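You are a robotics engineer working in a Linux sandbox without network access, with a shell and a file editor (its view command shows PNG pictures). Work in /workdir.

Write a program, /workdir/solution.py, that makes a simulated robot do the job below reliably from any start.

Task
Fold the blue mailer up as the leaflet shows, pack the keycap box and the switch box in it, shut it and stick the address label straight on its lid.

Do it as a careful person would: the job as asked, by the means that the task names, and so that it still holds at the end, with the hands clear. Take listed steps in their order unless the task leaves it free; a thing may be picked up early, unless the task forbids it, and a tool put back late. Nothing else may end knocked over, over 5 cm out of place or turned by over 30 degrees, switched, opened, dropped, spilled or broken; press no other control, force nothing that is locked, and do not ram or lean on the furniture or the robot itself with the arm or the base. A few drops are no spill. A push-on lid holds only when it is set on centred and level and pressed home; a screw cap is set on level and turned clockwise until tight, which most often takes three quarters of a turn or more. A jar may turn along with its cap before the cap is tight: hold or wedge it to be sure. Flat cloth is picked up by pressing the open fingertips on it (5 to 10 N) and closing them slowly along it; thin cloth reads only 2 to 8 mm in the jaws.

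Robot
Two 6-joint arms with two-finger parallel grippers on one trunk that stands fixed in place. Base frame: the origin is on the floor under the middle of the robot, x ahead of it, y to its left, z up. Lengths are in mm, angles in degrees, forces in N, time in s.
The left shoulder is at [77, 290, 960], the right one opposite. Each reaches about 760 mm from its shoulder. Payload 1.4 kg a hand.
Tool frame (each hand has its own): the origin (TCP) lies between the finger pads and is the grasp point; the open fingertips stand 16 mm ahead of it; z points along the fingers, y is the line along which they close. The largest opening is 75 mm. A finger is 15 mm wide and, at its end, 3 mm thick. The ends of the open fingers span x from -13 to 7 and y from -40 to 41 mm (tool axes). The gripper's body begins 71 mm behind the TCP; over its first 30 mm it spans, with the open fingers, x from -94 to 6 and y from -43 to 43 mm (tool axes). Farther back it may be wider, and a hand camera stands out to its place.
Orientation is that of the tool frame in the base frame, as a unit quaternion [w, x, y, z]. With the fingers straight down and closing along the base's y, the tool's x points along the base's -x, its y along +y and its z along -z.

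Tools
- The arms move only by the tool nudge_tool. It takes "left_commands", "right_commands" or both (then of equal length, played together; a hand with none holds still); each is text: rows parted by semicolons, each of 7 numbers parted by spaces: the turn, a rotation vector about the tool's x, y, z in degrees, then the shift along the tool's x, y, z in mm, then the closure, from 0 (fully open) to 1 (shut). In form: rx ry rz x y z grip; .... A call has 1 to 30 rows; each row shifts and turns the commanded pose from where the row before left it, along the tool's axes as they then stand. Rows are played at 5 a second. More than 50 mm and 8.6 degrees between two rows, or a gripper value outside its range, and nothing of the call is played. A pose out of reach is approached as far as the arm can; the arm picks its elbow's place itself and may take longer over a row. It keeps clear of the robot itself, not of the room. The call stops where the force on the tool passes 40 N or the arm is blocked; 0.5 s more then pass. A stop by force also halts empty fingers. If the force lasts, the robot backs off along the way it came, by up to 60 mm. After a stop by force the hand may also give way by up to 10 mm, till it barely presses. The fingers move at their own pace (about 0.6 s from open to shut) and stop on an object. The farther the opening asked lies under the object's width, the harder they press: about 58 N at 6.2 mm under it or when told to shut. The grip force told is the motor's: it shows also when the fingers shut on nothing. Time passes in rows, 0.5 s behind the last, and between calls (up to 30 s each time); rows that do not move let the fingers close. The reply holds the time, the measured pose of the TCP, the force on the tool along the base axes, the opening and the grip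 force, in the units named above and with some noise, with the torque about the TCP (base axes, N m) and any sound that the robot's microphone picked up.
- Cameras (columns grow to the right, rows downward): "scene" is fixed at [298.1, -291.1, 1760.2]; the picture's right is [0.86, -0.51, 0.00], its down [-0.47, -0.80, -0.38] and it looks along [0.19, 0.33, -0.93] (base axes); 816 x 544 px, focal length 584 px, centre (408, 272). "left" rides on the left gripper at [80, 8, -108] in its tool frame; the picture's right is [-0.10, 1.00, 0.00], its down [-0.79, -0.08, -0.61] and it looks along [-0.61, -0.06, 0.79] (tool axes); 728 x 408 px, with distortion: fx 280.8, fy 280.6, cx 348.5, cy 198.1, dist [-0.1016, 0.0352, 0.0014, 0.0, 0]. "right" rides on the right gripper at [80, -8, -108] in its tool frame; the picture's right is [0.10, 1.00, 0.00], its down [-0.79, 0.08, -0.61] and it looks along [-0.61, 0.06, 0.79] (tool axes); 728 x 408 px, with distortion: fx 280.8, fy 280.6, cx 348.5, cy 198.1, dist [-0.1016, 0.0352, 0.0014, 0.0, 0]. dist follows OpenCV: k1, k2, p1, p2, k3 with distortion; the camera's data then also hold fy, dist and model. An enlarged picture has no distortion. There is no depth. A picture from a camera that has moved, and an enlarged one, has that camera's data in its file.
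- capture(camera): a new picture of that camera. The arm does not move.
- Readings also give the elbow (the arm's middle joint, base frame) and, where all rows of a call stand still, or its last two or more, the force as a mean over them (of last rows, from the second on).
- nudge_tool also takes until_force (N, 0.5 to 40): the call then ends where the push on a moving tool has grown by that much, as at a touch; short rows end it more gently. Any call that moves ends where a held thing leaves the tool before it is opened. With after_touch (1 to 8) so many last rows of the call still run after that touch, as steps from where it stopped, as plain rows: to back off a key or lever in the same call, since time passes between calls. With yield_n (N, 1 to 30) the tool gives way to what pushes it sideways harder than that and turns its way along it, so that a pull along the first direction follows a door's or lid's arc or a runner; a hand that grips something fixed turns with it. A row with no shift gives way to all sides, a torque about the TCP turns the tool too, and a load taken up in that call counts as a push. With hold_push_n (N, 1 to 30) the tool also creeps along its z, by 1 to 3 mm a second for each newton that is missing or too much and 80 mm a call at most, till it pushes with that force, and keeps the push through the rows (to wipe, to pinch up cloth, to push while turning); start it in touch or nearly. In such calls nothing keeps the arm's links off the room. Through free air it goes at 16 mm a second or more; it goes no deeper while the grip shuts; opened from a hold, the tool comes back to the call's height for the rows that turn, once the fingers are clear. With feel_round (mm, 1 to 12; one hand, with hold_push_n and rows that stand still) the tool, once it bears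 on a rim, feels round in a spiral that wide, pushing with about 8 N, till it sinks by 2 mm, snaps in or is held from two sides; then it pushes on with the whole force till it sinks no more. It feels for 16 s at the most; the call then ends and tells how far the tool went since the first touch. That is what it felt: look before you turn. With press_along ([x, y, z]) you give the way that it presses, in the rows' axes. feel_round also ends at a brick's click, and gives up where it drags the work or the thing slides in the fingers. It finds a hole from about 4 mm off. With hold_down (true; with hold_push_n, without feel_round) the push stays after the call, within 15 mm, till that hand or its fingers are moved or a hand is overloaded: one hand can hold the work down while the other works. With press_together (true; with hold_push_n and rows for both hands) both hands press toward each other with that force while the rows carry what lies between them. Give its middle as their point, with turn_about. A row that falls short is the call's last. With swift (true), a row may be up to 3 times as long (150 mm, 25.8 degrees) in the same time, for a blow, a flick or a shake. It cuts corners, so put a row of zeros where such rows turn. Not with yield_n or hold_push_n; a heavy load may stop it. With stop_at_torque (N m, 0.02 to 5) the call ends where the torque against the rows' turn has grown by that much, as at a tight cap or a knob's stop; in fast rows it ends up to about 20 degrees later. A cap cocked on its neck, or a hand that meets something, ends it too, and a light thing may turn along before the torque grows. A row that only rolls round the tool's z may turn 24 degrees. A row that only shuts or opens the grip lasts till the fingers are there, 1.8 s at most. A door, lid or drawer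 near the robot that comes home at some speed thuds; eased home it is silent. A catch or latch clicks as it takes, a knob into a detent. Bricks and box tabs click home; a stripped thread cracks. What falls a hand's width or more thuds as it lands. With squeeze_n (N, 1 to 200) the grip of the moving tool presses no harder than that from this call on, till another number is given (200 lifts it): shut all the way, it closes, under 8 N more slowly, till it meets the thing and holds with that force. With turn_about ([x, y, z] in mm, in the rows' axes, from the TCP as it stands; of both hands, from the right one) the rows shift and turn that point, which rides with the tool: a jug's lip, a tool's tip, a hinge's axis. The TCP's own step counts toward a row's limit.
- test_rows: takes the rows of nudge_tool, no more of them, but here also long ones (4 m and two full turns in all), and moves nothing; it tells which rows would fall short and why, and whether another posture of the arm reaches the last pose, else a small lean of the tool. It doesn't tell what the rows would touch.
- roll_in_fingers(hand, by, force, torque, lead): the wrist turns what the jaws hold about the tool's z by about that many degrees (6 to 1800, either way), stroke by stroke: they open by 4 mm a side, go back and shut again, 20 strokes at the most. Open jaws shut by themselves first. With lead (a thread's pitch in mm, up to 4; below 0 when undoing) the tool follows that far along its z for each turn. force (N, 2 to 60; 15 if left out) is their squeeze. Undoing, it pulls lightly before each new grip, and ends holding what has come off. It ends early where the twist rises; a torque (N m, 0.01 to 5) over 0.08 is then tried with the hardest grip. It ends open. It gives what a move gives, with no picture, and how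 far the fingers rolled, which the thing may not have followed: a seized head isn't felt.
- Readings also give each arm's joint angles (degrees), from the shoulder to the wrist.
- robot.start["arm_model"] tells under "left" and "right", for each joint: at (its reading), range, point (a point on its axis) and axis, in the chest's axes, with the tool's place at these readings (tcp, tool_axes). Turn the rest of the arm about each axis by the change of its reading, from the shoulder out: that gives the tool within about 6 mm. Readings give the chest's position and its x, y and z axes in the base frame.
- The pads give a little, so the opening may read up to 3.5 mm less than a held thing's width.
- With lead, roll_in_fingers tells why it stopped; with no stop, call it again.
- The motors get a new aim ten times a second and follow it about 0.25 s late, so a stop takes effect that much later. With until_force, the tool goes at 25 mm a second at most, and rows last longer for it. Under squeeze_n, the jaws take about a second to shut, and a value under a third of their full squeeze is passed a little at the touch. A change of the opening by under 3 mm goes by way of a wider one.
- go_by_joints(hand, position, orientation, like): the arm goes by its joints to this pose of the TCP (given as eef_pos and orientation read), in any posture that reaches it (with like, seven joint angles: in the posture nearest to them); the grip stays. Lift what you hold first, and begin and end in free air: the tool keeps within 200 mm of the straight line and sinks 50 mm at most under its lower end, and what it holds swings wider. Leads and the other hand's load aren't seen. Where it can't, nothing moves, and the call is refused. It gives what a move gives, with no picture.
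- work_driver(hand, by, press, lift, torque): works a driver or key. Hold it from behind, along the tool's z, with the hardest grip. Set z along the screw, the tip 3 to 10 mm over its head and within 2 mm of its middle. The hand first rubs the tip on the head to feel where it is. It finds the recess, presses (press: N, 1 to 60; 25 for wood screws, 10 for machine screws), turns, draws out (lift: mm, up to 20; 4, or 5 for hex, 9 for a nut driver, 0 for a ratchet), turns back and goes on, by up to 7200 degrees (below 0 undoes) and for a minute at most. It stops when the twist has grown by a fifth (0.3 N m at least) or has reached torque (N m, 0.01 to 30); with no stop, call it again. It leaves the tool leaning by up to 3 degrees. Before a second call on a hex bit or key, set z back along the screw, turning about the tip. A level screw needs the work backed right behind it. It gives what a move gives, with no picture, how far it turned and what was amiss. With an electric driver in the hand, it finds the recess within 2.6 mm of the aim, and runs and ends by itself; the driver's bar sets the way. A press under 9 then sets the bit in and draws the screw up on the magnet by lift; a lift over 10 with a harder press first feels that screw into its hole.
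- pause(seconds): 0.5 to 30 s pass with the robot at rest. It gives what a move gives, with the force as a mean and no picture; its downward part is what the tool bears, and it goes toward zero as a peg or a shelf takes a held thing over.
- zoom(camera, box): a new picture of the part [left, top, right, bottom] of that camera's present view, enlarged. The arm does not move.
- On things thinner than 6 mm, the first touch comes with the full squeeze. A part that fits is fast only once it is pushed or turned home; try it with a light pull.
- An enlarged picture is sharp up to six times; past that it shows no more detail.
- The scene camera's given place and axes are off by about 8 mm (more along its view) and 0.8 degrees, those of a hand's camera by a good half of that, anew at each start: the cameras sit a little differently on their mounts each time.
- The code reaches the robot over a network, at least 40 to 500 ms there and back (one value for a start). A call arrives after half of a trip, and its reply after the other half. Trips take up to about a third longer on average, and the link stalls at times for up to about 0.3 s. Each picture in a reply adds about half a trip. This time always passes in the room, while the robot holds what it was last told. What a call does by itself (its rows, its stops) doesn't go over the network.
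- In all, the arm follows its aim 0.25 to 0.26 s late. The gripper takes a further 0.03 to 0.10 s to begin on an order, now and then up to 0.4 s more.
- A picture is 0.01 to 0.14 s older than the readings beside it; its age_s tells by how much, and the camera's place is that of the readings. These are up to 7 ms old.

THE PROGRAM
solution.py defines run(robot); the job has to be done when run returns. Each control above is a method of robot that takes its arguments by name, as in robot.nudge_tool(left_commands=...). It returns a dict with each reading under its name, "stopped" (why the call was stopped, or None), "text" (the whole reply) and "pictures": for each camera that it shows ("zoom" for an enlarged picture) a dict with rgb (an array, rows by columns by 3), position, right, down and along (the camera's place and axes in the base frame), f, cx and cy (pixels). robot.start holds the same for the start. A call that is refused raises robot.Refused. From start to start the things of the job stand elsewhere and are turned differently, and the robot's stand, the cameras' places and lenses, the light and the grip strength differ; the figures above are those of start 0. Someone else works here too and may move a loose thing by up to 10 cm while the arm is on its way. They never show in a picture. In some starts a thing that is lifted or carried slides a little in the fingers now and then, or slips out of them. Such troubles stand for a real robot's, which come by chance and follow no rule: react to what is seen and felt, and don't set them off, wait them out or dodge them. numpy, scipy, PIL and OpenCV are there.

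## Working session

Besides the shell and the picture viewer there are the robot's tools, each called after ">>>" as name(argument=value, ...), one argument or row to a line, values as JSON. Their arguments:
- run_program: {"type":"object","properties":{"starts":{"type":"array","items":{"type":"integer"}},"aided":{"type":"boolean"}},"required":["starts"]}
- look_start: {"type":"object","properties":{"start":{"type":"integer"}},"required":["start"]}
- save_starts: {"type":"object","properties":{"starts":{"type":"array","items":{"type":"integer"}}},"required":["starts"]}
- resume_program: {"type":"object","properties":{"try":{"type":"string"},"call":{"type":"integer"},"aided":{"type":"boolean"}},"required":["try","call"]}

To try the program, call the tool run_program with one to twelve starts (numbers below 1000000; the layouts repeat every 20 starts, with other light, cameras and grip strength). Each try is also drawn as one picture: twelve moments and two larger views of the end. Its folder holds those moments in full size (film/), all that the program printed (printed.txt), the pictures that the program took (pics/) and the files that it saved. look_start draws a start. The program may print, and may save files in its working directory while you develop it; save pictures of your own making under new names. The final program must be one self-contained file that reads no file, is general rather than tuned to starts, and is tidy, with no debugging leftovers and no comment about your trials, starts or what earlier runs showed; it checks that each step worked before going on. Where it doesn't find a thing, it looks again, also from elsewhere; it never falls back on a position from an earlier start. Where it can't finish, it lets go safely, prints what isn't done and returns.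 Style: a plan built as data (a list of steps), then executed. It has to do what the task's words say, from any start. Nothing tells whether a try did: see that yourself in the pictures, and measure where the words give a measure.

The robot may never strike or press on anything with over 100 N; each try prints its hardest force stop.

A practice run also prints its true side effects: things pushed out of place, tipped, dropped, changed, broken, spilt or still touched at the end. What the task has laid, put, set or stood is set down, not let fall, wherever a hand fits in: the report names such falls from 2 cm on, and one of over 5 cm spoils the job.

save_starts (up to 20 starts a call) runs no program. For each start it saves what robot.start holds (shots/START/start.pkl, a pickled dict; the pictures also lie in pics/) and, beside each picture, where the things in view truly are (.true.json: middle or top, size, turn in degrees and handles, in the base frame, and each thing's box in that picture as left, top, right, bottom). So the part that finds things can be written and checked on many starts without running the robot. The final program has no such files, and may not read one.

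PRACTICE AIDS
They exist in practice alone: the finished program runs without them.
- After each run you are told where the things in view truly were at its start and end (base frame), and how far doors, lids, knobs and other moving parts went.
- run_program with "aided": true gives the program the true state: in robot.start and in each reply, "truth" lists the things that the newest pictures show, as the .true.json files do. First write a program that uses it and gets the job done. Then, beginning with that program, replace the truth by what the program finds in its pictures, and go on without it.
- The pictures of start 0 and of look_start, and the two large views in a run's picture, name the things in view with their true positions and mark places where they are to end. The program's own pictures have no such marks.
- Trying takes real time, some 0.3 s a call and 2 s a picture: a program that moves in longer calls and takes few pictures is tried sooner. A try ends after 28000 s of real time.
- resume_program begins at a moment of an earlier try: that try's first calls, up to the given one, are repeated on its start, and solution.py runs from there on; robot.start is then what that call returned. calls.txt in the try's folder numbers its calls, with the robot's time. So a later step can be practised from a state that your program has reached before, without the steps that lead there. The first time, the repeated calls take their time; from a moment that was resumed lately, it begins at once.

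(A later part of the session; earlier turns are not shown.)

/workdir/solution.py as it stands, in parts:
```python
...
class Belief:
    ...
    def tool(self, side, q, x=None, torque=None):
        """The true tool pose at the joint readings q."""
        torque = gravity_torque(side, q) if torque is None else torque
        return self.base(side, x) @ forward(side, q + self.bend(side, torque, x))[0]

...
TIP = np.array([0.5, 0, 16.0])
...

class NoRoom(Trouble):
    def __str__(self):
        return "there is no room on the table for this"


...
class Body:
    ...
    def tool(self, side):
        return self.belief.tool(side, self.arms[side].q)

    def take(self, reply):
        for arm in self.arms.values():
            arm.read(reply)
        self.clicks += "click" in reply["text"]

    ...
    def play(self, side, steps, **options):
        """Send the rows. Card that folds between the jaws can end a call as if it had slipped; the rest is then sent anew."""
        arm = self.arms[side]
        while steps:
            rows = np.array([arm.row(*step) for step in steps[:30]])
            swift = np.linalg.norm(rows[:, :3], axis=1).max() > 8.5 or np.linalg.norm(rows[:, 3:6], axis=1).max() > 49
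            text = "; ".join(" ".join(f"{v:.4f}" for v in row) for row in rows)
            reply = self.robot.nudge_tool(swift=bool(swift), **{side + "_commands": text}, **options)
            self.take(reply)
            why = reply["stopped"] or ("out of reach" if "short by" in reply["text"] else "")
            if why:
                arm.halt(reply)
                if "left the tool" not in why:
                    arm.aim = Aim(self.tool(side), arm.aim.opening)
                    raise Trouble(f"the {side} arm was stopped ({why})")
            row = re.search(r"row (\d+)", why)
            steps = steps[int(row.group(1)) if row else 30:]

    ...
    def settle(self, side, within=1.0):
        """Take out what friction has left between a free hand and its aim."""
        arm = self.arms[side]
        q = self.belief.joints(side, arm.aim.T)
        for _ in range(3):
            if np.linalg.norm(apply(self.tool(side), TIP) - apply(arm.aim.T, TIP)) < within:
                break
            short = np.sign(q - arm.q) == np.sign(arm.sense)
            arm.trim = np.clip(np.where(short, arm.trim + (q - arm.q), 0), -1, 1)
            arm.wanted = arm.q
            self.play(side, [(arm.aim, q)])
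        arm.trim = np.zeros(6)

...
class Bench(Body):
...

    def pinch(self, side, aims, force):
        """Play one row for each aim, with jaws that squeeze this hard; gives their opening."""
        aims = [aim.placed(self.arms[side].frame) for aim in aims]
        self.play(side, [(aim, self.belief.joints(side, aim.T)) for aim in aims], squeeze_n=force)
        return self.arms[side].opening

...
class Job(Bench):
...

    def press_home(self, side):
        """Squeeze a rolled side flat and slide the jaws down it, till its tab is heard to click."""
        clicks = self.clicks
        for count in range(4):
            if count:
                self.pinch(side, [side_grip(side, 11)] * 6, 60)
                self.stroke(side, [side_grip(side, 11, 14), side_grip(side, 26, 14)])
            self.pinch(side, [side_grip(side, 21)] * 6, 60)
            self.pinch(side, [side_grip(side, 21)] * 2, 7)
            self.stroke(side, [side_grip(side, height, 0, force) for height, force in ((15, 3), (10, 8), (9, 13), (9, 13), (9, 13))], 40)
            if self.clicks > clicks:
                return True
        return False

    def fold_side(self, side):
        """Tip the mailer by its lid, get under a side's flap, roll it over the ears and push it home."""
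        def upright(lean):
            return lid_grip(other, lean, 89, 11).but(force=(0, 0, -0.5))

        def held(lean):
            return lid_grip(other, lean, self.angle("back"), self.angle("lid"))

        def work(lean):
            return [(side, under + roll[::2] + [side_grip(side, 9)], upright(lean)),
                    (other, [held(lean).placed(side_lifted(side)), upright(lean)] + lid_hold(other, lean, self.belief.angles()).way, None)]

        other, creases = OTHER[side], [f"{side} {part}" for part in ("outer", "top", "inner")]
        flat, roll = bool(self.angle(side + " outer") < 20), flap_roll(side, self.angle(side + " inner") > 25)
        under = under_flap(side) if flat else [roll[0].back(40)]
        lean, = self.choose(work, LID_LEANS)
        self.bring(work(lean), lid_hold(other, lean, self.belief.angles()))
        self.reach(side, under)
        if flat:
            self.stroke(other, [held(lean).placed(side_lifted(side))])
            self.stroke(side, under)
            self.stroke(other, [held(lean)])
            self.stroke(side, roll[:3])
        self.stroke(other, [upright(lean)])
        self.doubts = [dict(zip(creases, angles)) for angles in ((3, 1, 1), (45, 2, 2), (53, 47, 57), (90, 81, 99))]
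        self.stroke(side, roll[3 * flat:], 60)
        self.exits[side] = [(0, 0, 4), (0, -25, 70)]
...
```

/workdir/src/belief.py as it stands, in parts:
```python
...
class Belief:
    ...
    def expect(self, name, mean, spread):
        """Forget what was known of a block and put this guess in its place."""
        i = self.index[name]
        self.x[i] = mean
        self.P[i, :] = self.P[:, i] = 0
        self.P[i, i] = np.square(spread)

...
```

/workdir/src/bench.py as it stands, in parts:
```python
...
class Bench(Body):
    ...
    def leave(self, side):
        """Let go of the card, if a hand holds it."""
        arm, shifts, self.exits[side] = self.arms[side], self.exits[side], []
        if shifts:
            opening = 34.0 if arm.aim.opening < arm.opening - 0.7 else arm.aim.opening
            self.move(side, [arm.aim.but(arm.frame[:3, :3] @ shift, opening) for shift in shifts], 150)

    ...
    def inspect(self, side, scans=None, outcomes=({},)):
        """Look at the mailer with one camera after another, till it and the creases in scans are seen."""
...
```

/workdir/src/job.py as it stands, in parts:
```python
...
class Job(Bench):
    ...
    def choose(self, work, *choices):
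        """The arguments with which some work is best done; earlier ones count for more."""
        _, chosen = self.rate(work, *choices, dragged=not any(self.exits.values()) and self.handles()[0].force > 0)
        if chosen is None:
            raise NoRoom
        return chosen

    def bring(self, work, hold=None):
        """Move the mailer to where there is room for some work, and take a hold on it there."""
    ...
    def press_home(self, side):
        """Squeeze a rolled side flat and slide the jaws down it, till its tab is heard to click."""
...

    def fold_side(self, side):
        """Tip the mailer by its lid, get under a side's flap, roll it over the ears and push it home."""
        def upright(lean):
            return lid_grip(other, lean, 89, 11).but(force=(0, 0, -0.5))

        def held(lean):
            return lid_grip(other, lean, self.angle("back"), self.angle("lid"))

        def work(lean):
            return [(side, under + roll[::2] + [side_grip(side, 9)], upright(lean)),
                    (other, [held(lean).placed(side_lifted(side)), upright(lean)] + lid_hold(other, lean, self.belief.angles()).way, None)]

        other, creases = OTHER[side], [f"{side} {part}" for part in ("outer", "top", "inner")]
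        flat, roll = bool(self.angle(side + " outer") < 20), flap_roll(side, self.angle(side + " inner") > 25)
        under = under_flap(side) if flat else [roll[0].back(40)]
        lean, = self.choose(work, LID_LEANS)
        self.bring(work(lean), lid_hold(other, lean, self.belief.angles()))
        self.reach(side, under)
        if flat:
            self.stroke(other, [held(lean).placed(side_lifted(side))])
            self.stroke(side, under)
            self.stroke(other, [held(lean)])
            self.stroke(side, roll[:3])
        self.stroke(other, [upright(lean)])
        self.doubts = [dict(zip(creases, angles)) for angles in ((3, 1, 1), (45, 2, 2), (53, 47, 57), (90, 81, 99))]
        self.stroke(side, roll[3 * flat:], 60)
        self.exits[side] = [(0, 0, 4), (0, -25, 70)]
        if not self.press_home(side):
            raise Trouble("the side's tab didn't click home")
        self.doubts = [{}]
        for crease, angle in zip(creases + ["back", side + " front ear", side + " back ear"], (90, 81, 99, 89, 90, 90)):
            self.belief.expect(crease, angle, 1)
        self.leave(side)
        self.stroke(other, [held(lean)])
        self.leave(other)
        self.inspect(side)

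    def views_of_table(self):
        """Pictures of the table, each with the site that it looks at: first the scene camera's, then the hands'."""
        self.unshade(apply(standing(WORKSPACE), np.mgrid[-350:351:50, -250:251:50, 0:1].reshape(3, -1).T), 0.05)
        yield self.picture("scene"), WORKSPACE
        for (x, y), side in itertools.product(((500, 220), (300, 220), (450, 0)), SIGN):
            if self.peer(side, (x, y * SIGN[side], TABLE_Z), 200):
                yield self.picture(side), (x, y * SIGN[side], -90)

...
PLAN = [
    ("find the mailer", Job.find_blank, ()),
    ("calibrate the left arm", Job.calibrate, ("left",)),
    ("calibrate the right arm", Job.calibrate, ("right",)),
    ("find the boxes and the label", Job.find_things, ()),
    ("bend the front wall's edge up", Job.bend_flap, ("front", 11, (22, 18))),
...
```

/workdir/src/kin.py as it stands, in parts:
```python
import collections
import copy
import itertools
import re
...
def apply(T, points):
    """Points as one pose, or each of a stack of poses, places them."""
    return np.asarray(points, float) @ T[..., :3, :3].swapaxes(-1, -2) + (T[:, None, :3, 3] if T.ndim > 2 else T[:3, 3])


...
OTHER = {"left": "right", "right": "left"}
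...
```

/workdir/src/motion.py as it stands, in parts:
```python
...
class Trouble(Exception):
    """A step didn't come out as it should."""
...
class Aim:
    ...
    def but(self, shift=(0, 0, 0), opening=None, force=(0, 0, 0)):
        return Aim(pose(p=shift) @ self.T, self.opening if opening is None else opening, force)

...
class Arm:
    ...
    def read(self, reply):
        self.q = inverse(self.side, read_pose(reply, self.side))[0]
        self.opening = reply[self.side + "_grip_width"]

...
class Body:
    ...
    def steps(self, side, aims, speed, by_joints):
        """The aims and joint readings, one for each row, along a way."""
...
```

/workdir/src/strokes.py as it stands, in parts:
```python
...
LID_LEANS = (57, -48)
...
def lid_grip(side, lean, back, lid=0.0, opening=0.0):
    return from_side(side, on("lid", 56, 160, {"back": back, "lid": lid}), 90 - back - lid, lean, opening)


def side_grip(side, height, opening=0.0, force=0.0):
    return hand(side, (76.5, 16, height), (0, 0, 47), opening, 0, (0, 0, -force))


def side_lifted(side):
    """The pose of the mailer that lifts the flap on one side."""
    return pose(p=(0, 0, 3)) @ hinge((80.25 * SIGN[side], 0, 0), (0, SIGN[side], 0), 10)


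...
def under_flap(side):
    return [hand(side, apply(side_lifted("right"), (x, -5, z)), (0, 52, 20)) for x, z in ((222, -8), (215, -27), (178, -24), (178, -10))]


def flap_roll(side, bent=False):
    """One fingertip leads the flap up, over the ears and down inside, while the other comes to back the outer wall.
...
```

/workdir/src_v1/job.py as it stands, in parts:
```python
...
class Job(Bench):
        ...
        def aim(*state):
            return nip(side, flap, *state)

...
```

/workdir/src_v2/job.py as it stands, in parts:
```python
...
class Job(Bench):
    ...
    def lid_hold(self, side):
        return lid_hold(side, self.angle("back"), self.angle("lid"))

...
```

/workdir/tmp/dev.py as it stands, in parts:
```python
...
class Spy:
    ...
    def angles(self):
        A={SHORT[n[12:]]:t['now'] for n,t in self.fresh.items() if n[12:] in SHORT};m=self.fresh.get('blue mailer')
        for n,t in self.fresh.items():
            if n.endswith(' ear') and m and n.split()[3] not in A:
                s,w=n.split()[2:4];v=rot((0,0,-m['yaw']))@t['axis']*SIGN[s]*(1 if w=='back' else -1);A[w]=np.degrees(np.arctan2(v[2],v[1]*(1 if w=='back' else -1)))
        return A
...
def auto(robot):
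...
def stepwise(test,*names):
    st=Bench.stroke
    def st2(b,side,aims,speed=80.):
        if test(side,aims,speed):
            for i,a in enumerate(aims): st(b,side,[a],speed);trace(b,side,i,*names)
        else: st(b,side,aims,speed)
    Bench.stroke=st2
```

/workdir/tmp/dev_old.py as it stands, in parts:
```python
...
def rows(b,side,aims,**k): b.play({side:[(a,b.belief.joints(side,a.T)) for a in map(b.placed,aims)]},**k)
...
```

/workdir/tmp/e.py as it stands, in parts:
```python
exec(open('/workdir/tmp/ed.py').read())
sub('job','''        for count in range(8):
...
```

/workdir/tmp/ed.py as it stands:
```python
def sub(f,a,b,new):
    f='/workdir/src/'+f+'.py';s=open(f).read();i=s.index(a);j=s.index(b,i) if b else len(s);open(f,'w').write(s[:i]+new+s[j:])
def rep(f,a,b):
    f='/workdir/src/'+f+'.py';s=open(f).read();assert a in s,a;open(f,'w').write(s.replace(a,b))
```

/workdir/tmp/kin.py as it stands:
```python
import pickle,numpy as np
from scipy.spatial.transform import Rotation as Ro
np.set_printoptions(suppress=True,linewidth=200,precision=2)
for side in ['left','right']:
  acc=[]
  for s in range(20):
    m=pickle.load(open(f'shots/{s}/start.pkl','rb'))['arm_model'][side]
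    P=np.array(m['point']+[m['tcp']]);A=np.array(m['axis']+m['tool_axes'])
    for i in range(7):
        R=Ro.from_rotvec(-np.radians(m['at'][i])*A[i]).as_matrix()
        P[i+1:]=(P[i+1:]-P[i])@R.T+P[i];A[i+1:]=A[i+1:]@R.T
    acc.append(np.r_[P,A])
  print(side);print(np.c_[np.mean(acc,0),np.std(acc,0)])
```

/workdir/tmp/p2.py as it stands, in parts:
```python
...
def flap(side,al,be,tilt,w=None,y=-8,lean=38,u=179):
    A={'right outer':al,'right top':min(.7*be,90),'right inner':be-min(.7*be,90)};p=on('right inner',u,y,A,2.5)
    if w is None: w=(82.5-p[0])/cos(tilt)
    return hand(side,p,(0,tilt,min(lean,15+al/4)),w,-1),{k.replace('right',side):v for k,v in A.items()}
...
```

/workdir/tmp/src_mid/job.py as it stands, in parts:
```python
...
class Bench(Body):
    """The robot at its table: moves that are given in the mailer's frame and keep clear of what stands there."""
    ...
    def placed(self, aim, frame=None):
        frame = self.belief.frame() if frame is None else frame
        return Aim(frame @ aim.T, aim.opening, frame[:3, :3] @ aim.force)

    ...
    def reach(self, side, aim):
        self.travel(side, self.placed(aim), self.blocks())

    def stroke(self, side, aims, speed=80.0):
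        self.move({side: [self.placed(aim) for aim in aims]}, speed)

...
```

View /workdir/tmp/a.png

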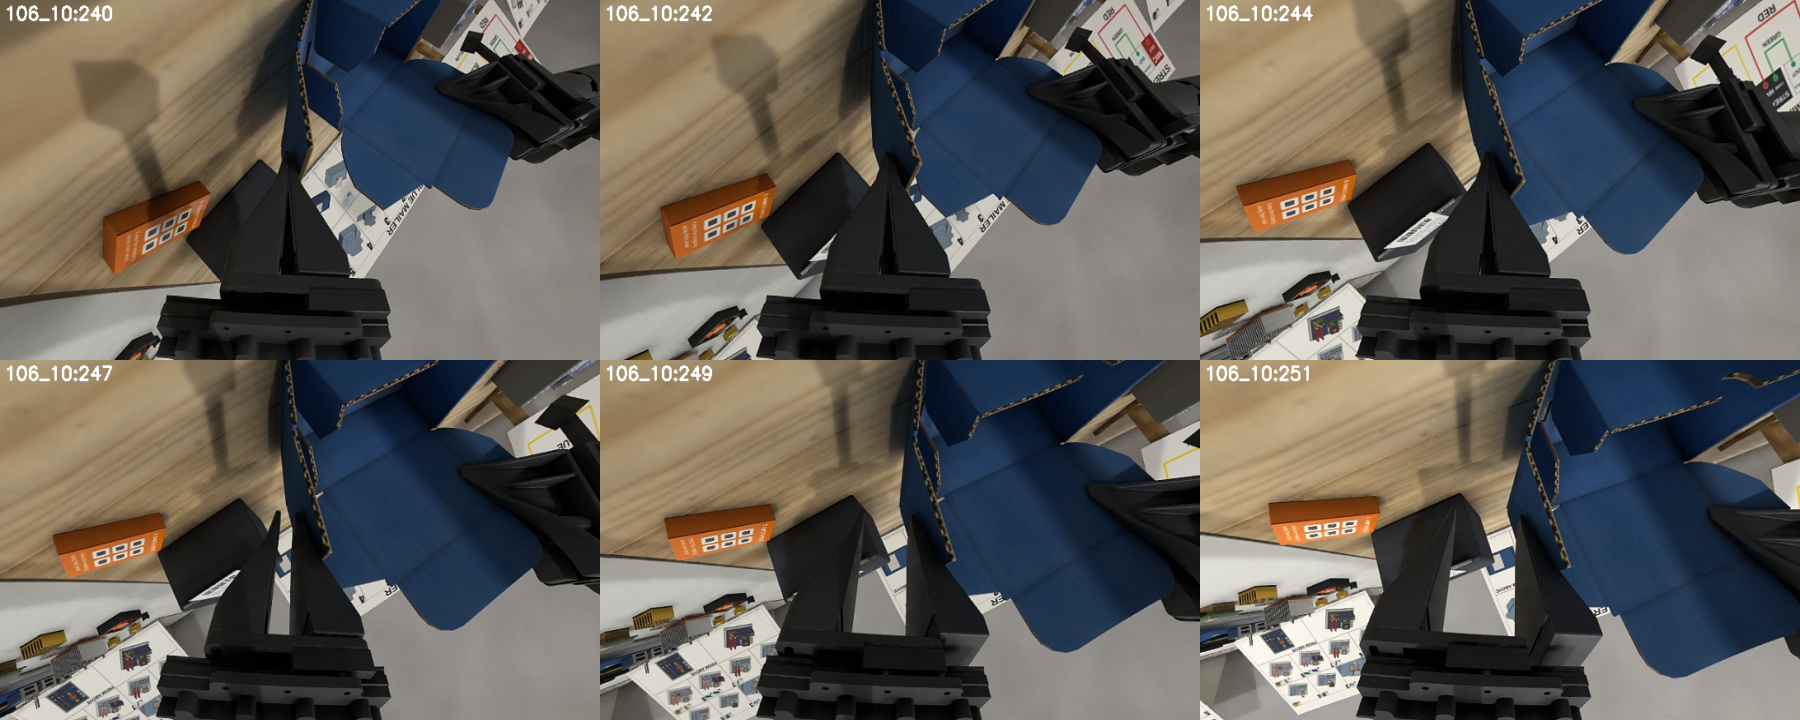

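```bash
cd /workdir; cat tmp/ed.py; python3 - <<'E'
exec(open('tmp/ed.py').read())
sub('job.py','    def fold_side(self, side):','    def views_of_table','''    def fold_side(self, side):
        """Tip the mailer by its lid, get under a side's flap, roll it over the ears and push it home."""
        def held(lean):
            """The lid stays back, so that the flap gets past its wing."""
            back = self.angle("back")
            return lid_grip(other, lean, back, min(self.angle("lid"), 86 - back))

        def upright(lean):
            return lid_grip(other, lean, 89, 11 * (self.angle(other + " outer") < 80)).but(force=(0, 0, -0.5))

        def work(lean):
            return [(side, under + roll[:-4:2], held(lean)), (side, roll[-5::2] + [side_grip(side, 9)], upright(lean)),
                    (other, [held(lean).placed(side_lifted(side)), upright(lean)] + lid_hold(other, lean, self.belief.angles()).way, None)]

        other, creases = OTHER[side], [f"{side} {part}" for part in ("outer", "top", "inner")]
        flat, roll = bool(self.angle(side + " outer") < 20), flap_roll(side, self.angle(side + " inner") > 25)
        under = under_flap(side) if flat else [roll[0].back(40)]
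        lean, = self.choose(work, LID_LEANS)
        self.bring(work(lean), lid_hold(other, lean, self.belief.angles()))
        self.reach(side, under)
        if flat:
            self.stroke(other, [held(lean).placed(side_lifted(side))])
            self.stroke(side, under)
        self.stroke(other, [held(lean).but(force=(0, 0, -0.5))])
        self.doubts = [dict(zip(creases, angles)) for angles in ((3, 1, 1), (45, 2, 2), (53, 47, 57), (90, 81, 99))]
        self.stroke(side, roll[:-4], 60)
        self.stroke(other, [upright(lean)])
        self.stroke(side, roll[-4:], 60)
        self.exits[side] = [(0, 0, 4), (0, -25, 70)]
        if not self.press_home(side):
            raise Trouble("the side's tab didn't click home")
        self.doubts = [{}]
        for crease, angle in zip(creases + ["back", side + " front ear", side + " back ear"], (90, 81, 99, 89, 90, 90)):
            self.belief.expect(crease, angle, 1)
        self.leave(side)
        self.stroke(other, [lid_grip(other, lean, 90)])
        self.leave(other)
        self.inspect(side)

''')
E
cat > tmp/r.py <<'E'
def run(robot):
    b,i=auto(robot)
    s=PLAN[i][2][0]
    st=Bench.stroke
    stepwise(lambda side,aims,speed: side==s and speed==60,*[f'{s} {p}' for p in('outer','top','inner','front ear','back ear')],'front','back','lid')
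    if steps(b,i,i,1):
        Bench.stroke=st
        steps(b,13,14,1)
E
./mk tmp/r.py
```

```text
def sub(f,a,b,new):
    f='/workdir/src/'+f+'.py';s=open(f).read();i=s.index(a);j=s.index(b,i) if b else len(s);open(f,'w').write(s[:i]+new+s[j:])
def rep(f,a,b):
    f='/workdir/src/'+f+'.py';s=open(f).read();assert a in s,a;open(f,'w').write(s.replace(a,b))
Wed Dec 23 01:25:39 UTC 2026Traceback (most recent call last):
  File "<stdin>", line 2, in <module>
  File "<string>", line 2, in sub
FileNotFoundError: [Errno 2] No such file or directory: '/workdir/src/job.py.py'
```

>>> resume_program(
  try="105_start10",
  call=205,
  aided=true,
)

```text
start 10: the program ran to its end; ended at 558 s after 63 calls; force stops 0; side effects: post box lid is still touched; post box left dust is still touched; post box right inner is still touched; post box right front ear is still touched; picture: runs/107_start10/film.png
truly, at the start (base frame, mm): blue mailer middle [302.0, 50.0, 741.0], turned -88.0 degrees; keycap box middle [575.0, 260.0, 748.0], turned -105.0 degrees; blue mailer inside top [306.0, 50.0, 743.0], turned -88.0 degrees; switch box middle [386.0, -183.0, 748.0], turned -41.0 degrees; address label middle [466.0, -133.0, 815.0], turned -86.0 degrees; blue mailer left back ear middle [377.0, 151.0, 741.0], turned to 0.0 degrees (shut 90.0, open 0.0); blue mailer left wall top middle [298.0, 191.0, 741.0], turned to -0.0 degrees (shut 90.0, open 0.0); blue mailer left outer wall middle [299.0, 159.0, 741.0], turned to -0.0 degrees (shut 90.0, open 0.0); blue mailer left inner wall middle [297.0, 222.0, 741.0], turned to -0.0 degrees (shut 90.0, open 0.0); blue mailer right inner wall middle [307.0, -121.0, 741.0], turned to -0.0 degrees (shut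 90.0, open 0.0); blue mailer right wall top middle [306.0, -90.0, 741.0], turned to -0.0 degrees (shut 90.0, open 0.0); label feeder middle [509.0, -130.0, 777.0], turned -86.0 degrees; blue mailer left lid wing middle [456.0, 145.0, 741.0], turned to 0.0 degrees (shut 90.0, open 0.0); blue mailer right outer wall middle [305.0, -59.0, 741.0], turned to -0.0 degrees (shut 90.0, open 0.0); blue mailer right back ear middle [383.0, -46.0, 741.0], turned to 0.0 degrees (shut 90.0, open 0.0); blue mailer left front ear middle [222.0, 147.0, 741.0], turned to -0.0 degrees (shut 90.0, open 0.0)
truly, at the end (base frame, mm): blue mailer middle [374.0, 73.0, 742.0], turned -95.0 degrees; keycap box middle [575.0, 260.0, 748.0], turned -105.0 degrees; blue mailer inside top [378.0, 72.0, 743.0], turned -95.0 degrees; switch box middle [386.0, -183.0, 748.0], turned -41.0 degrees; address label middle [466.0, -133.0, 815.0], turned -86.0 degrees; blue mailer left lid wing middle [421.0, 158.0, 847.0], turned to 0.4 degrees (shut 90.0, open 0.0); blue mailer right inner wall middle [365.0, -30.0, 745.0], turned to 25.9 degrees (shut 90.0, open 0.0); blue mailer right outer wall middle [365.0, -36.0, 742.0], turned to 0.6 degrees (shut 90.0, open 0.0); blue mailer right back ear middle [397.0, 2.0, 768.0], turned to 112.2 degrees (shut 90.0, open 0.0); blue mailer right front ear middle [327.0, 18.0, 770.0], turned to 147.9 degrees (shut 90.0, open 0.0); blue mailer right wall top middle [363.0, -61.0, 743.0], turned to 154.1 degrees (shut 90.0, open 0.0); blue mailer lid middle [414.0, 69.0, 847.0], turned to 9.2 degrees (shut 90.0, open 0.0); blue mailer left wall top middle [380.0, 150.0, 799.0], turned to 83.4 degrees (shut 90.0, open 0.0); blue mailer tuck flap middle [398.0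, 70.0, 919.0], turned to 4.6 degrees (shut 90.0, open 0.0); blue mailer right lid wing middle [407.0, -20.0, 847.0], turned to -1.3 degrees (shut 90.0, open 0.0); blue mailer left inner wall middle [380.0, 146.0, 772.0], turned to 95.8 degrees (shut 90.0, open 0.0)
truly, parts that move: blue mailer left back ear turns from 90 (shut) to 0 (open) degrees: 0 at the start, 0 to 0 on the way, 0 at the end; blue mailer left wall top turns from 90 (shut) to 0 (open) degrees: -0 at the start, -0 to 83.5 on the way, 83.4 at the end; blue mailer left outer wall turns from 90 (shut) to 0 (open) degrees: -0 at the start, -0 to 89.5 on the way, 89.5 at the end; blue mailer left inner wall turns from 90 (shut) to 0 (open) degrees: -0 at the start, -0 to 95.8 on the way, 95.8 at the end; blue mailer right inner wall turns from 90 (shut) to 0 (open) degrees: -0 at the start, -0 to 25.9 on the way, 25.9 at the end; blue mailer right wall top turns from 90 (shut) to 0 (open) degrees: -0 at the start, -0 to 154.4 on the way, 154.1 at the end; blue mailer left lid wing turns from 90 (shut) to 0 (open) degrees: 0 at the start, -1.5 to 7.3 on the way, 0.4 at the end; blue mailer right outer wall turns from 90 (shut) to 0 (open) degrees: -0 at the start, -0 to 67.5 on the way, 0.6 at the end
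```

```bash
cd /workdir; ./show 12
```

```text
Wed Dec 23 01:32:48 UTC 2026
=== runs/107_start10
## 12 fold the right side call 205 t 453.8 cpu 1
   chose (57,)
  207 l 133-3 335,11,-117 err 6,3,1 tuck=8/4
     left pinch 211 aim -42,-53,30 is -42,-52,31 lag [ 0.1 -0.5 -0.4  0.3  0.2 -0.2] w 2.5 F 1,0,1
   site 380,70,-95 8
  214 s 157-5 376,64,-96 err 6,1,-0 tuck=7/4
   site 365,70,-89 8
  216 s 171-1 369,75,-88 err 6,1,-0 tuck=4/4
   site 380,70,-96 7
  218 s 177-0 374,70,-95 err 6,2,-0 
  221 l 93-1 374,70,-95 err 6,2,-0 
     left pinch 225 aim -56,46,109 is -56,46,109 lag [ 0.2  0.6 -0.6  0.4  0.4  0.3] w 2.0 F -2,0,-1
   233 0 aim 87,-8,96 is 115,-7,76 w 8.9 RO=65 RT=5 RI=5 RFE=95 RBE=88 front=86 back=91 lid=8 367,72,742 -96.0 0
   235 1 aim 78,-8,87 is 117,-3,68 w 29.0 RO=59 RT=12 RI=12 RFE=95 RBE=88 front=86 back=91 lid=9 373,80,742 -96.0 0
   237 2 aim 69,-8,76 is 117,2,62 w 40.3 RO=53 RT=19 RI=17 RFE=95 RBE=87 front=86 back=91 lid=10 380,88,743 -97.0 1
   239 3 aim 62,-8,62 is 116,8,53 w 44.7 RO=44 RT=34 RI=17 RFE=95 RBE=87 front=86 back=92 lid=12 389,96,744 -97.0 2
   241 4 aim 61,-8,46 is 106,9,37 w 46.7 RO=32 RT=116 RI=5 RFE=98 RBE=99 front=86 back=91 lid=12 387,92,743 -96.0 1
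   243 5 aim 63,-8,33 is 73,19,53 w 40.2 RO=30 RT=113 RI=10 RFE=103 RBE=109 front=86 back=91 lid=11 386,90,743 -95.0 1
   245 6 aim 68,-8,26 is 67,23,56 w 28.7 RO=32 RT=113 RI=10 RFE=110 RBE=123 front=86 back=91 lid=11 386,90,743 -95.0 1
   247 7 aim 74,-8,23 is 72,24,54 w 16.9 RO=32 RT=113 RI=10 RFE=109 RBE=121 front=86 back=91 lid=11 386,89,743 -95.0 1
   249 8 aim 72,16,18 is 79,42,52 w 21.1 RO=31 RT=113 RI=10 RFE=108 RBE=120 front=86 back=91 lid=11 386,88,743 -95.0 1
     right pinch 250 aim 76,16,21 is 83,39,46 lag [ 0.5  1.   1.1  0.5 -6.2  0.1] w 0.3 F 2,-2,5
     right pinch 251 aim 76,16,21 is 83,39,46 lag [ 0.6  1.   1.   0.6 -6.2  0.1] w 0.3 F 0,-1,5
     right pinch 253 aim 76,16,11 is 89,20,8 lag [ 0.5 -1.  -0.1  0.2 -1.5  0.4] w 0.3 F 0,-1,-1
     right pinch 255 aim 76,16,21 is 82,19,19 lag [ 0.3  0.4  0.2 -0.8 -0.4  0.4] w 0.0 F -0,-2,2
     right pinch 256 aim 76,16,21 is 82,19,19 lag [ 0.3  0.4  0.2 -0.8 -0.4  0.4] w 0.0 F -0,-2,1
     right pinch 258 aim 76,16,11 is 84,20,10 lag [ 0.4 -0.9  0.   0.7 -1.  -0.1] w 0.0 F -0,-1,-1
     right pinch 260 aim 76,16,21 is 76,21,23 lag [ 0.2  0.5  0.8 -0.6 -0.3 -0.2] w 0.0 F 0,-0,2
     right pinch 261 aim 76,16,21 is 76,21,23 lag [ 0.2  0.5  0.8 -0.5 -0.3 -0.1] w 0.0 F 0,0,2
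     right pinch 263 aim 76,16,11 is 80,20,10 lag [ 0.3 -0.8  0.2  0.9 -0.4 -0.3] w 0.0 F 1,1,-2
     right pinch 265 aim 76,16,21 is 79,20,23 lag [ 0.3  0.9  0.2 -0.5 -0.2 -0. ] w 0.0 F -1,-2,2
     right pinch 266 aim 76,16,21 is 79,20,23 lag [ 0.3  0.9  0.2 -0.5 -0.2 -0. ] w 0.0 F -0,-2,2
TROUBLE 12 Trouble("the side's tab didn't click home") ['fold_side:raise Trouble("the side\'s tab didn\'t cli']
  268 peek failed 374,70,-95 err 0,-3,-0 front=86/82 lid=2/9 RFE=97/148 RBE=88/112 RT=0/154 RI=0/26
```

```bash
cd /workdir; python3 - <<'E'
exec(open('tmp/ed.py').read())
sub('job','    def press_home(self, side):','    def views_of_table','''    def press_home(self, side):
        """Squeeze a rolled side flat and slide the jaws down it, till its tab is heard to click."""
        clicks = self.clicks
        for count in range(4):
            if count:
                self.pinch(side, [side_grip(side, 11)] * 6, 60)
                self.stroke(side, [side_grip(side, 11, 14), side_grip(side, 26, 14)])
            if self.pinch(side, [side_grip(side, 21)] * 6, 60) < 5:
                break
            self.pinch(side, [side_grip(side, 21)] * 2, 7)
            with contextlib.suppress(Stopped):
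                self.stroke(side, [side_grip(side, height, 0, force) for height, force in ((15, 3), (10, 8), (9, 13), (9, 13), (9, 13))], 40)
            if self.clicks > clicks:
                return
        raise Trouble("the side's tab didn't click home")

    def fold_side(self, side):
        """Tip the mailer by its lid, get under a side's flap, roll it over the ears and push it home."""
        def held(lean):
            """The lid stays back till the flap is past its wing."""
            back = self.angle("back")
            return lid_grip(other, lean, back, min(self.angle("lid"), 86 - back))

        def upright(lean):
            return lid_grip(other, lean, 89, 11 * (self.angle(other + " outer") < 80)).but(force=-0.5 * Z)

        def work(lean):
            return [(side, under + roll[:-4:2], held(lean)), (side, roll[-5::2] + [side_grip(side, 9)], upright(lean)),
                    (other, [held(lean).placed(side_lifted(side)), upright(lean)] + lid_hold(other, lean, self.belief.angles()).way, None)]

        other, creases = OTHER[side], [f"{side} {part}" for part in ("outer", "top", "inner")]
        flat, roll = bool(self.angle(side + " outer") < 20), flap_roll(side, self.angle(side + " inner") > 25)
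        under = under_flap(side) if flat else [roll[0].back(40)]
        lean, = self.choose(work, LID_LEANS)
        self.bring(work(lean), lid_hold(other, lean, self.belief.angles()))
        self.reach(side, under)
        if flat:
            self.stroke(other, [held(lean).placed(side_lifted(side))])
            self.stroke(side, under)
        self.stroke(other, [held(lean).but(force=-0.5 * Z)])
        self.doubts = [dict(zip(creases, angles)) for angles in ((3, 1, 1), (40, 2, 2), (53, 47, 57), (90, 81, 99))]
        self.lead(side, under[-1:] + roll[:-4], 60)
        self.stroke(other, [upright(lean)])
        self.stroke(side, roll[-4:], 60)
        self.exits[side] = [(0, 0, 4), (0, -25, 70)]
        self.press_home(side)
        self.doubts = [{}]
        for crease, angle in zip(creases + ["back", side + " front ear", side + " back ear"], (90, 81, 99, 90, 90, 90)):
            self.belief.expect(crease, angle, 1)
        self.leave(side)
        self.stroke(other, [lid_grip(other, lean, 90)])
        self.leave(other)
        self.inspect(side)

''')
rep('bench','''    def pinch(self, side, aims, force):''','''    def lead(self, side, aims, speed, most=22.0):
        """Make a stroke that leads a flap. If the fingertips fall too far behind, the flap has caught: they go back the way they came."""
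        for count in range(3, len(aims) + 3, 3):
            self.stroke(side, aims[count - 3:count], speed)
            if self.lag(side) > most:
                self.stroke(side, aims[:count][-2::-1], 100)
                raise Trouble("the flap caught on something")

    def pinch(self, side, aims, force):''')
rep('motion','''            if np.linalg.norm(apply(self.tool(side), TIP) - apply(arm.aim.T, TIP)) < within:''','''            if self.lag(side) < within:''')
rep('motion','''    def take(self, reply):''','''    def lag(self, side):
        return np.linalg.norm(apply(self.tool(side), TIP) - apply(self.arms[side].aim.T, TIP))

    def take(self, reply):''')
rep('motion','''class NoRoom(Trouble):''','''class Stopped(Trouble):
    """An arm didn't play all its rows."""


class NoRoom(Trouble):''')
rep('motion','raise Trouble(f"the {side} arm was stopped','raise Stopped(f"the {side} arm was stopped')
rep('kin','import collections\n','import collections\nimport contextlib\n')
E
head -20 src/kin.py; ./mk tmp/r.py; grep -c "def lead(" solution.py
```

```text
import collections
import contextlib
import copy
import itertools
import re

import numpy as np
import cv2
from scipy import ndimage
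from scipy.spatial.distance import cdist
from scipy.spatial.transform import Rotation

# ---------------------------------------------------------------- poses

def sin(degrees):
    return np.sin(np.radians(degrees))


def cos(degrees):
    return np.cos(np.radians(degrees))
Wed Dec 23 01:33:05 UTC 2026
1
```

>>> resume_program(
  try="105_start10",
  call=205,
  aided=true,
)

```text
start 10: the program ran to its end; ended at 612 s after 96 calls; force stops 0; side effects: none; picture: runs/108_start10/film.png
truly, at the start (base frame, mm): blue mailer middle [302.0, 50.0, 741.0], turned -88.0 degrees; keycap box middle [575.0, 260.0, 748.0], turned -105.0 degrees; blue mailer inside top [306.0, 50.0, 743.0], turned -88.0 degrees; switch box middle [386.0, -183.0, 748.0], turned -41.0 degrees; address label middle [466.0, -133.0, 815.0], turned -86.0 degrees; blue mailer left back ear middle [377.0, 151.0, 741.0], turned to 0.0 degrees (shut 90.0, open 0.0); blue mailer left wall top middle [298.0, 191.0, 741.0], turned to -0.0 degrees (shut 90.0, open 0.0); blue mailer left outer wall middle [299.0, 159.0, 741.0], turned to -0.0 degrees (shut 90.0, open 0.0); blue mailer left inner wall middle [297.0, 222.0, 741.0], turned to -0.0 degrees (shut 90.0, open 0.0); blue mailer right inner wall middle [307.0, -121.0, 741.0], turned to -0.0 degrees (shut 90.0, open 0.0); blue mailer right wall top middle [306.0, -90.0, 741.0], turned to -0.0 degrees (shut 90.0, open 0.0); label feeder middle [509.0, -130.0, 777.0], turned -86.0 degrees; blue mailer left lid wing middle [456.0, 145.0, 741.0], turned to 0.0 degrees (shut 90.0, open 0.0); blue mailer right outer wall middle [305.0, -59.0, 741.0], turned to -0.0 degrees (shut 90.0, open 0.0); blue mailer right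 back ear middle [383.0, -46.0, 741.0], turned to 0.0 degrees (shut 90.0, open 0.0); blue mailer left front ear middle [222.0, 147.0, 741.0], turned to -0.0 degrees (shut 90.0, open 0.0)
truly, at the end (base frame, mm): blue mailer middle [369.0, 66.0, 741.0], turned -97.0 degrees; keycap box middle [378.0, 92.0, 751.0], turned -96.0 degrees; blue mailer inside top [373.0, 65.0, 743.0], turned -97.0 degrees; switch box middle [376.0, 35.0, 751.0], turned -98.0 degrees; address label middle [466.0, -133.0, 815.0], turned -86.0 degrees; blue mailer tuck flap middle [423.0, 60.0, 921.0], turned to 3.7 degrees (shut 90.0, open 0.0); blue mailer lid middle [423.0, 60.0, 847.0], turned to 3.2 degrees (shut 90.0, open 0.0); blue mailer front wall middle [316.0, 72.0, 770.0], turned to 85.5 degrees (shut 90.0, open 0.0); blue mailer right wall top middle [360.0, -11.0, 799.0], turned to 83.6 degrees (shut 90.0, open 0.0); blue mailer left wall top middle [377.0, 143.0, 799.0], turned to 83.2 degrees (shut 90.0, open 0.0); blue mailer right lid wing middle [413.0, -29.0, 848.0], turned to 0.5 degrees (shut 90.0, open 0.0); blue mailer right front ear middle [329.0, -7.0, 770.0], turned to 89.4 degrees (shut 90.0, open 0.0); blue mailer left lid wing middle [434.0, 149.0, 848.0], turned to -0.3 degrees (shut 90.0, open 0.0); blue mailer left front ear middle [347.0, 146.0, 770.0], turned to 89.4 degrees (shut 90.0, open 0.0); blue mailer right inner wall middle [360.0, -7.0, 772.0], turned to 95.6 degrees (shut 90.0, open 0.0); blue mailer left inner wall middle [377.0, 139.0, 772.0], turned to 96.1 degrees (shut 90.0, open 0.0)
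truly, parts that move: blue mailer left back ear turns from 90 (shut) to 0 (open) degrees: 0 at the start, 0 to 89.4 on the way, 89.4 at the end; blue mailer left wall top turns from 90 (shut) to 0 (open) degrees: -0 at the start, -0 to 83.5 on the way, 83.2 at the end; blue mailer left outer wall turns from 90 (shut) to 0 (open) degrees: -0 at the start, -0 to 89.5 on the way, 89.5 at the end; blue mailer left inner wall turns from 90 (shut) to 0 (open) degrees: -0 at the start, -0 to 96.1 on the way, 96.1 at the end; blue mailer right inner wall turns from 90 (shut) to 0 (open) degrees: -0 at the start, -0 to 112.2 on the way, 95.6 at the end; blue mailer right wall top turns from 90 (shut) to 0 (open) degrees: -0 at the start, -0 to 94.5 on the way, 83.6 at the end; blue mailer left lid wing turns from 90 (shut) to 0 (open) degrees: 0 at the start, -1.4 to 0 on the way, -0.3 at the end; blue mailer right outer wall turns from 90 (shut) to 0 (open) degrees: -0 at the start, -0 to 90.5 on the way, 89.5 at the end
```

```bash
cd /workdir; ./show 12
```

```text
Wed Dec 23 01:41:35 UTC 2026
=== runs/108_start10
## 12 fold the right side call 205 t 453.8 cpu 1
   chose (57,)
  207 l 119-5 335,10,-117 err 6,2,1 tuck=5/4
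     left pinch 211 aim -42,-53,30 is -42,-52,30 lag [-0.   0.4 -0.3  0.3  0.4 -0.1] w 2.6 F 1,-0,0
   site 380,70,-95 8
  214 s 179-0 377,68,-96 err 6,2,-0 
   site 377,68,-96 6
  217 l 91-1 377,68,-96 err 6,2,-0 
     left pinch 221 aim -56,46,109 is -55,46,110 lag [ 0.   0.7 -0.3  0.3 -0.1 -0.1] w 2.1 F 1,1,2
   227 0 aim 176,-5,38 is 177,-3,35 w 0.1 RO=15 RT=8 RI=7 RFE=95 RBE=86 front=93 back=91 lid=2 359,65,750 -96.0 8
   229 1 aim 158,-8,62 is 162,-6,57 w 0.1 RO=25 RT=11 RI=10 RFE=95 RBE=86 front=91 back=83 lid=2 359,66,748 -97.0 6
   231 2 aim 132,-8,84 is 136,-8,78 w 0.1 RO=49 RT=7 RI=6 RFE=95 RBE=86 front=90 back=83 lid=2 359,66,746 -97.0 4
   233 0 aim 103,-8,96 is 109,-7,90 w 0.1 RO=69 RT=6 RI=5 RFE=95 RBE=87 front=89 back=84 lid=2 359,66,746 -96.0 4
   235 1 aim 87,-8,96 is 91,-7,92 w 9.9 RO=85 RT=5 RI=4 RFE=95 RBE=89 front=89 back=84 lid=2 359,66,746 -96.0 4
   237 2 aim 78,-8,87 is 85,-4,85 w 29.8 RO=90 RT=12 RI=10 RFE=95 RBE=90 front=89 back=84 lid=2 359,66,746 -96.0 4
   239 0 aim 69,-8,76 is 75,-3,76 w 41.6 RO=90 RT=35 RI=13 RFE=95 RBE=90 front=89 back=84 lid=2 359,67,745 -96.0 3
   241 1 aim 62,-8,62 is 66,-4,64 w 46.1 RO=90 RT=62 RI=12 RFE=95 RBE=90 front=86 back=84 lid=2 360,67,745 -96.0 3
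   243 2 aim 61,-8,46 is 60,-3,50 w 48.1 RO=90 RT=83 RI=10 RFE=95 RBE=90 front=86 back=84 lid=2 360,67,742 -96.0 0
   246 0 aim 63,-8,33 is 61,-1,42 w 41.2 RO=90 RT=92 RI=16 RFE=95 RBE=91 front=86 back=84 lid=4 360,67,741 -96.0 0
   248 1 aim 68,-8,26 is 64,-0,35 w 32.5 RO=90 RT=93 RI=44 RFE=95 RBE=90 front=86 back=84 lid=4 361,68,741 -96.0 0
   250 2 aim 74,-8,23 is 71,-0,32 w 17.6 RO=90 RT=94 RI=67 RFE=92 RBE=90 front=86 back=84 lid=4 361,68,741 -96.0 0
   252 3 aim 72,16,18 is 70,18,24 w 22.3 RO=90 RT=94 RI=66 RFE=91 RBE=90 front=86 back=86 lid=4 372,66,741 -96.0 0
     right pinch 253 aim 76,16,21 is 75,19,26 lag [-0.3 -0.2  0.6 -0.2 -0.8 -0.5] w 8.6 F 1,4,1
     right pinch 254 aim 76,16,21 is 75,19,26 lag [-0.3 -0.2  0.6 -0.2 -0.8 -0.5] w 8.6 F -0,4,1
     right pinch 256 aim 76,16,11 is 75,19,25 lag [-0.5  1.3  0.5 -0.6 -1.5 -0.2] w 8.6 F -4,-3,5
     right pinch 258 aim 76,16,21 is 76,18,25 lag [-0.3  1.   0.4 -0.8 -0.8 -0.2] w 8.8 F -1,2,5
     right pinch 259 aim 76,16,21 is 76,18,25 lag [-0.3  0.9  0.4 -0.7 -0.7 -0.1] w 8.8 F -2,-2,4
     right pinch 261 aim 76,16,11 is 76,19,25 lag [-0.5  1.   0.7 -0.8 -1.6  0. ] w 8.5 F -2,2,4
     right pinch 263 aim 76,16,21 is 76,17,24 lag [-0.2  1.   0.6 -1.5 -0.2 -0.1] w 8.5 F -0,1,5
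     right pinch 264 aim 76,16,21 is 76,17,24 lag [-0.2  1.   0.3 -1.  -0.1 -0.1] w 9.2 F 0,1,4
   ! 265 ['heard: click']
  269 r 97-10 375,69,-97 err 7,3,-1 back=90/86 RFE=90/89 RO=89/90 RT=81/84 RI=99/96
## 13 DONE call 269 t 552.6 cpu 9
## 13 pack the keycap box call 269 t 552.6 cpu 9
     left pinch 279 aim 0,-4,6 is 1,-7,3 lag [-0.2 -0.3 -0.2  0.4  0.2 -0.3] w 45.5 F 1,-0,0
  282 l 130-11 375,69,-97 err 7,3,-1 
  286 l 151-6 373,71,-98 err 6,2,-0 back=87
## 14 pack the switch box call 287 t 585.9 cpu 10
     right pinch 293 aim 0,-4,6 is -1,-5,5 lag [ 0.   0.5  0.2 -0.2  0.1 -0.1] w 41.5 F -2,0,2
  296 r 144-8 374,71,-98 err 7,2,-0 
  300 r 138-6 373,68,-97 err 4,2,0 
## 15 DONE call 301 t 610.5 cpu 11
```

```bash
cd /workdir; for s in 0 6 17 3; do echo == $s; B=105 TO=13 ./show 11 $s | grep -E "aim -?7[67],16|!|##" | sed -E 's/lag \[[^]]*\]//; s/^ *//' | cut -c1-120; done; grep -n "" runs/108_start10/calls.txt | sed -n '254,258p' | cut -c1-400
```

```text
== 0
## 11 fold the left side call 369 t 722.8 cpu 61
left pinch 394 aim -77,16,21 is -72,19,23  w 8.5 F 1,-3,0
left pinch 395 aim -77,16,21 is -72,19,23  w 9.2 F 0,-2,0
! 396 ['heard: click']
## 12 fold the right side call 400 t 777.8 cpu 64
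right pinch 415 aim 76,16,21 is 87,11,22  w 0.0 F -1,-0,2
right pinch 416 aim 76,16,21 is 87,11,22  w 0.0 F -1,0,2
! 417 ['stopped in row 5 (right hand): the force on the tool passed its limit at 40 N (the readings are from after the s
right pinch 437 aim 77,16,21 is 71,17,24  w 8.9 F 0,3,-1
right pinch 438 aim 77,16,21 is 71,17,24  w 8.9 F 2,3,-2
right pinch 440 aim 77,16,11 is 71,18,24  w 8.9 F 1,3,2
right pinch 442 aim 77,16,21 is 73,15,25  w 8.2 F -1,2,4
right pinch 443 aim 77,16,21 is 72,15,25  w 9.4 F -1,-0,4
! 444 ['heard: click']
## 13 pack the keycap box call 448 t 859.5 cpu 68
== 6
## 11 fold the left side call 246 t 464.8 cpu 64
left pinch 270 aim -76,16,21 is -74,20,24  w 8.4 F -0,-3,-0
left pinch 271 aim -76,16,21 is -74,20,24  w 8.8 F 1,-2,0
! 272 ['heard: click']
## 12 fold the right side call 276 t 522.1 cpu 70
right pinch 292 aim 76,16,21 is 81,25,39  w 0.0 F -0,-0,4
right pinch 293 aim 76,16,21 is 81,24,39  w 0.0 F -0,1,4
right pinch 295 aim 76,16,11 is 87,19,14  w 0.0 F 1,2,-0
right pinch 297 aim 76,16,21 is 81,19,25  w 0.0 F 0,-1,2
right pinch 298 aim 76,16,21 is 81,19,25  w 0.0 F -1,-2,2
right pinch 300 aim 76,16,11 is 86,17,13  w 0.0 F -0,-1,-0
right pinch 302 aim 76,16,21 is 79,20,25  w 0.0 F -1,-2,2
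right pinch 303 aim 76,16,21 is 79,20,25  w 0.0 F -0,-2,2
right pinch 305 aim 76,16,11 is 83,17,14  w 0.0 F 0,0,-1
right pinch 307 aim 76,16,21 is 79,18,25  w 0.2 F 0,-1,2
right pinch 308 aim 76,16,21 is 80,18,25  w 0.2 F 1,-1,1
right pinch 338 aim 76,16,21 is 77,16,20  w 2.6 F 1,4,0
right pinch 339 aim 76,16,21 is 77,16,20  w 2.9 F 1,3,0
right pinch 341 aim 76,16,11 is 76,16,12  w 2.3 F -0,2,-0
right pinch 343 aim 76,16,21 is 77,17,22  w 2.3 F -1,-0,3
right pinch 344 aim 76,16,21 is 76,16,22  w 2.9 F -0,0,2
right pinch 346 aim 76,16,11 is 76,16,11  w 2.4 F 0,2,-2
right pinch 348 aim 76,16,21 is 77,14,23  w 2.4 F -1,0,3
right pinch 349 aim 76,16,21 is 77,14,23  w 3.3 F -2,1,3
right pinch 351 aim 76,16,11 is 77,13,10  w 2.4 F -1,2,-3
right pinch 353 aim 76,16,21 is 78,14,23  w 2.1 F -0,0,1
right pinch 354 aim 76,16,21 is 77,14,23  w 3.1 F -2,-2,2
== 17
## 11 fold the left side call 226 t 513.8 cpu 48
left pinch 251 aim -76,16,21 is -78,15,19  w 8.5 F 0,0,-4
left pinch 252 aim -76,16,21 is -78,15,19  w 9.1 F 0,1,-4
! 253 ["left hand out of reach, approached as far as the arm can: row 6 (row 6: the arm would meet the robot's body; sho
! 254 ["left hand out of reach, approached as far as the arm can: row 1 (row 1: the arm would meet the robot's body; sho
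== 3
## 11 fold the left side call 211 t 388.4 cpu 43
left pinch 239 aim -76,16,21 is -78,21,26  w 8.5 F 1,-1,1
left pinch 240 aim -76,16,21 is -78,20,26  w 9.2 F 2,-0,0
! 241 ['heard: click', 'stopped in row 7 (left hand): the arm was blocked; the commanded pose is now the measured one']
254:254 526.4 s nudge_tool
255:255 528.6 s nudge_tool
256:256 530.7 s nudge_tool
257:257 532.1 s nudge_tool
258:258 534.2 s nudge_tool
```

```bash
cd /workdir; B=105 TO=15 W=170 ./show 13 0; B=105 TO=7 W=170 ./show 4 16
```

```text
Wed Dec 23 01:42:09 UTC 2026
=== runs/105_start0
## 13 pack the keycap box call 448 t 859.5 cpu 68
     left pinch 464 aim 0,-4,6 is -19,-9,17 lag [ 2.   1.7  1.   1.2 -0.5  0. ] w 16.9 F 5,-0,1
TROUBLE 13 Trouble("the keycap box isn't between the jaws") ['pack:self.pick_box(name, side, standing(site_', 'pick_box:raise Trouble(f"the {name} isn\'t between']
  470 s 210-24 414,129,-91 err 1,-6,1 back=86/90 lid=14 tuck=-2/5 LT=77/82
     left pinch 478 aim 0,-4,6 is -19,-9,17 lag [ 2.1  1.6  1.2  1.  -0.5  0.2] w 42.7 F -5,0,2
  481 l 107-8 414,129,-91 err 0,-7,2 back=86/90 lid=14/6 tuck=-2/5 LT=77/82
TROUBLE 13 Trouble('the keycap box slipped out') ['pack:self.put_box(name, side, way)', 'put_box:raise Trouble(f"the {name} slipped out")']
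  482 peek failed 414,129,-91 err 0,-7,2 back=86/90 lid=14/6 tuck=-2/5 LT=77/82
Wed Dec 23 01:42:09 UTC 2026
=== runs/105_start16
## 4 bend the front wall's edge up call 33 t 49.1 cpu 7
   chose (22,25,'left')
  35 l 94-0 413,25,-62 err 3,6,0 
     left pinch 38 aim -25,-68,13 is -26,-61,1 lag [-0.3  3.6 -0.1 -2.8  1.2 -1.3] w 0.0 F -4,3,10
  40 l 86-0 412,23,-62 err 4,7,1 
     left pinch 43 aim -25,-68,13 is -26,-63,7 lag [-0.3  3.4  1.5 -5.1  1.8 -1.2] w 34.7 F -4,-1,7
  45 l 82-0 409,22,-62 err 3,7,1 front=4/3
     left pinch 48 aim -25,-68,13 is -25,-60,4 lag [-0.2  3.   1.8 -4.6  1.3 -1. ] w 19.1 F -7,4,11
  50 l 84-1 406,19,-62 err 4,7,1 
     left pinch 53 aim -25,-68,13 is -25,-61,3 lag [-0.3  3.1  1.2 -4.   1.7 -1.2] w 13.8 F -0,1,7
  55 l 79-0 404,16,-63 err 4,7,0 
     left pinch 58 aim -25,-68,13 is -29,-78,14 lag [-1.2  4.   1.1 -6.8  3.8 -2.3] w 43.2 F -10,3,16
  60 l 82-0 404,16,-63 err 4,7,1 front=14/14
## 5 raise the front wall call 60 t 110.1 cpu 11
   chose ((0,36,-5),28,'right')
  62 l 108-0 404,16,-63 err 4,7,1 
  65 r 49-0 403,16,-63 err 3,7,1 
  74 r UNSEEN 64-74 403,16,-63 err -4,7,-3 front=82/58
  76 s 213-1 410,16,-59 err 3,7,1 front=58/58
  78 r 165-0 409,15,-60 err 2,6,0 
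TROUBLE 5 Trouble('the front wall leans out') ['raise_front:self.confirm(side, ["front"], 75, 96, "t', 'confirm:raise Trouble(complaint)']
  84 s 262-1 410,16,-59 err 3,7,1 
   chose ((0,36,-5),28,'right')
  86 r 75-0 410,16,-59 err 3,7,1 
   site 425,-20,-59 16
  89 s 213-1 420,-7,-58 err 3,7,1 
  93 l 134-0 420,-7,-58 err 3,7,1 
  96 r 75-0 420,-7,-58 err 3,7,1 
  105 r 67-24 419,-6,-58 err 1,8,0 
  107 r 161-0 420,-7,-58 err 2,7,0 
TROUBLE 5 Trouble('the front wall leans out') ['raise_front:self.confirm(side, ["front"], 75, 96, "t', 'confirm:raise Trouble(complaint)']
  108 peek failed 420,-7,-58 err 2,7,0 
```

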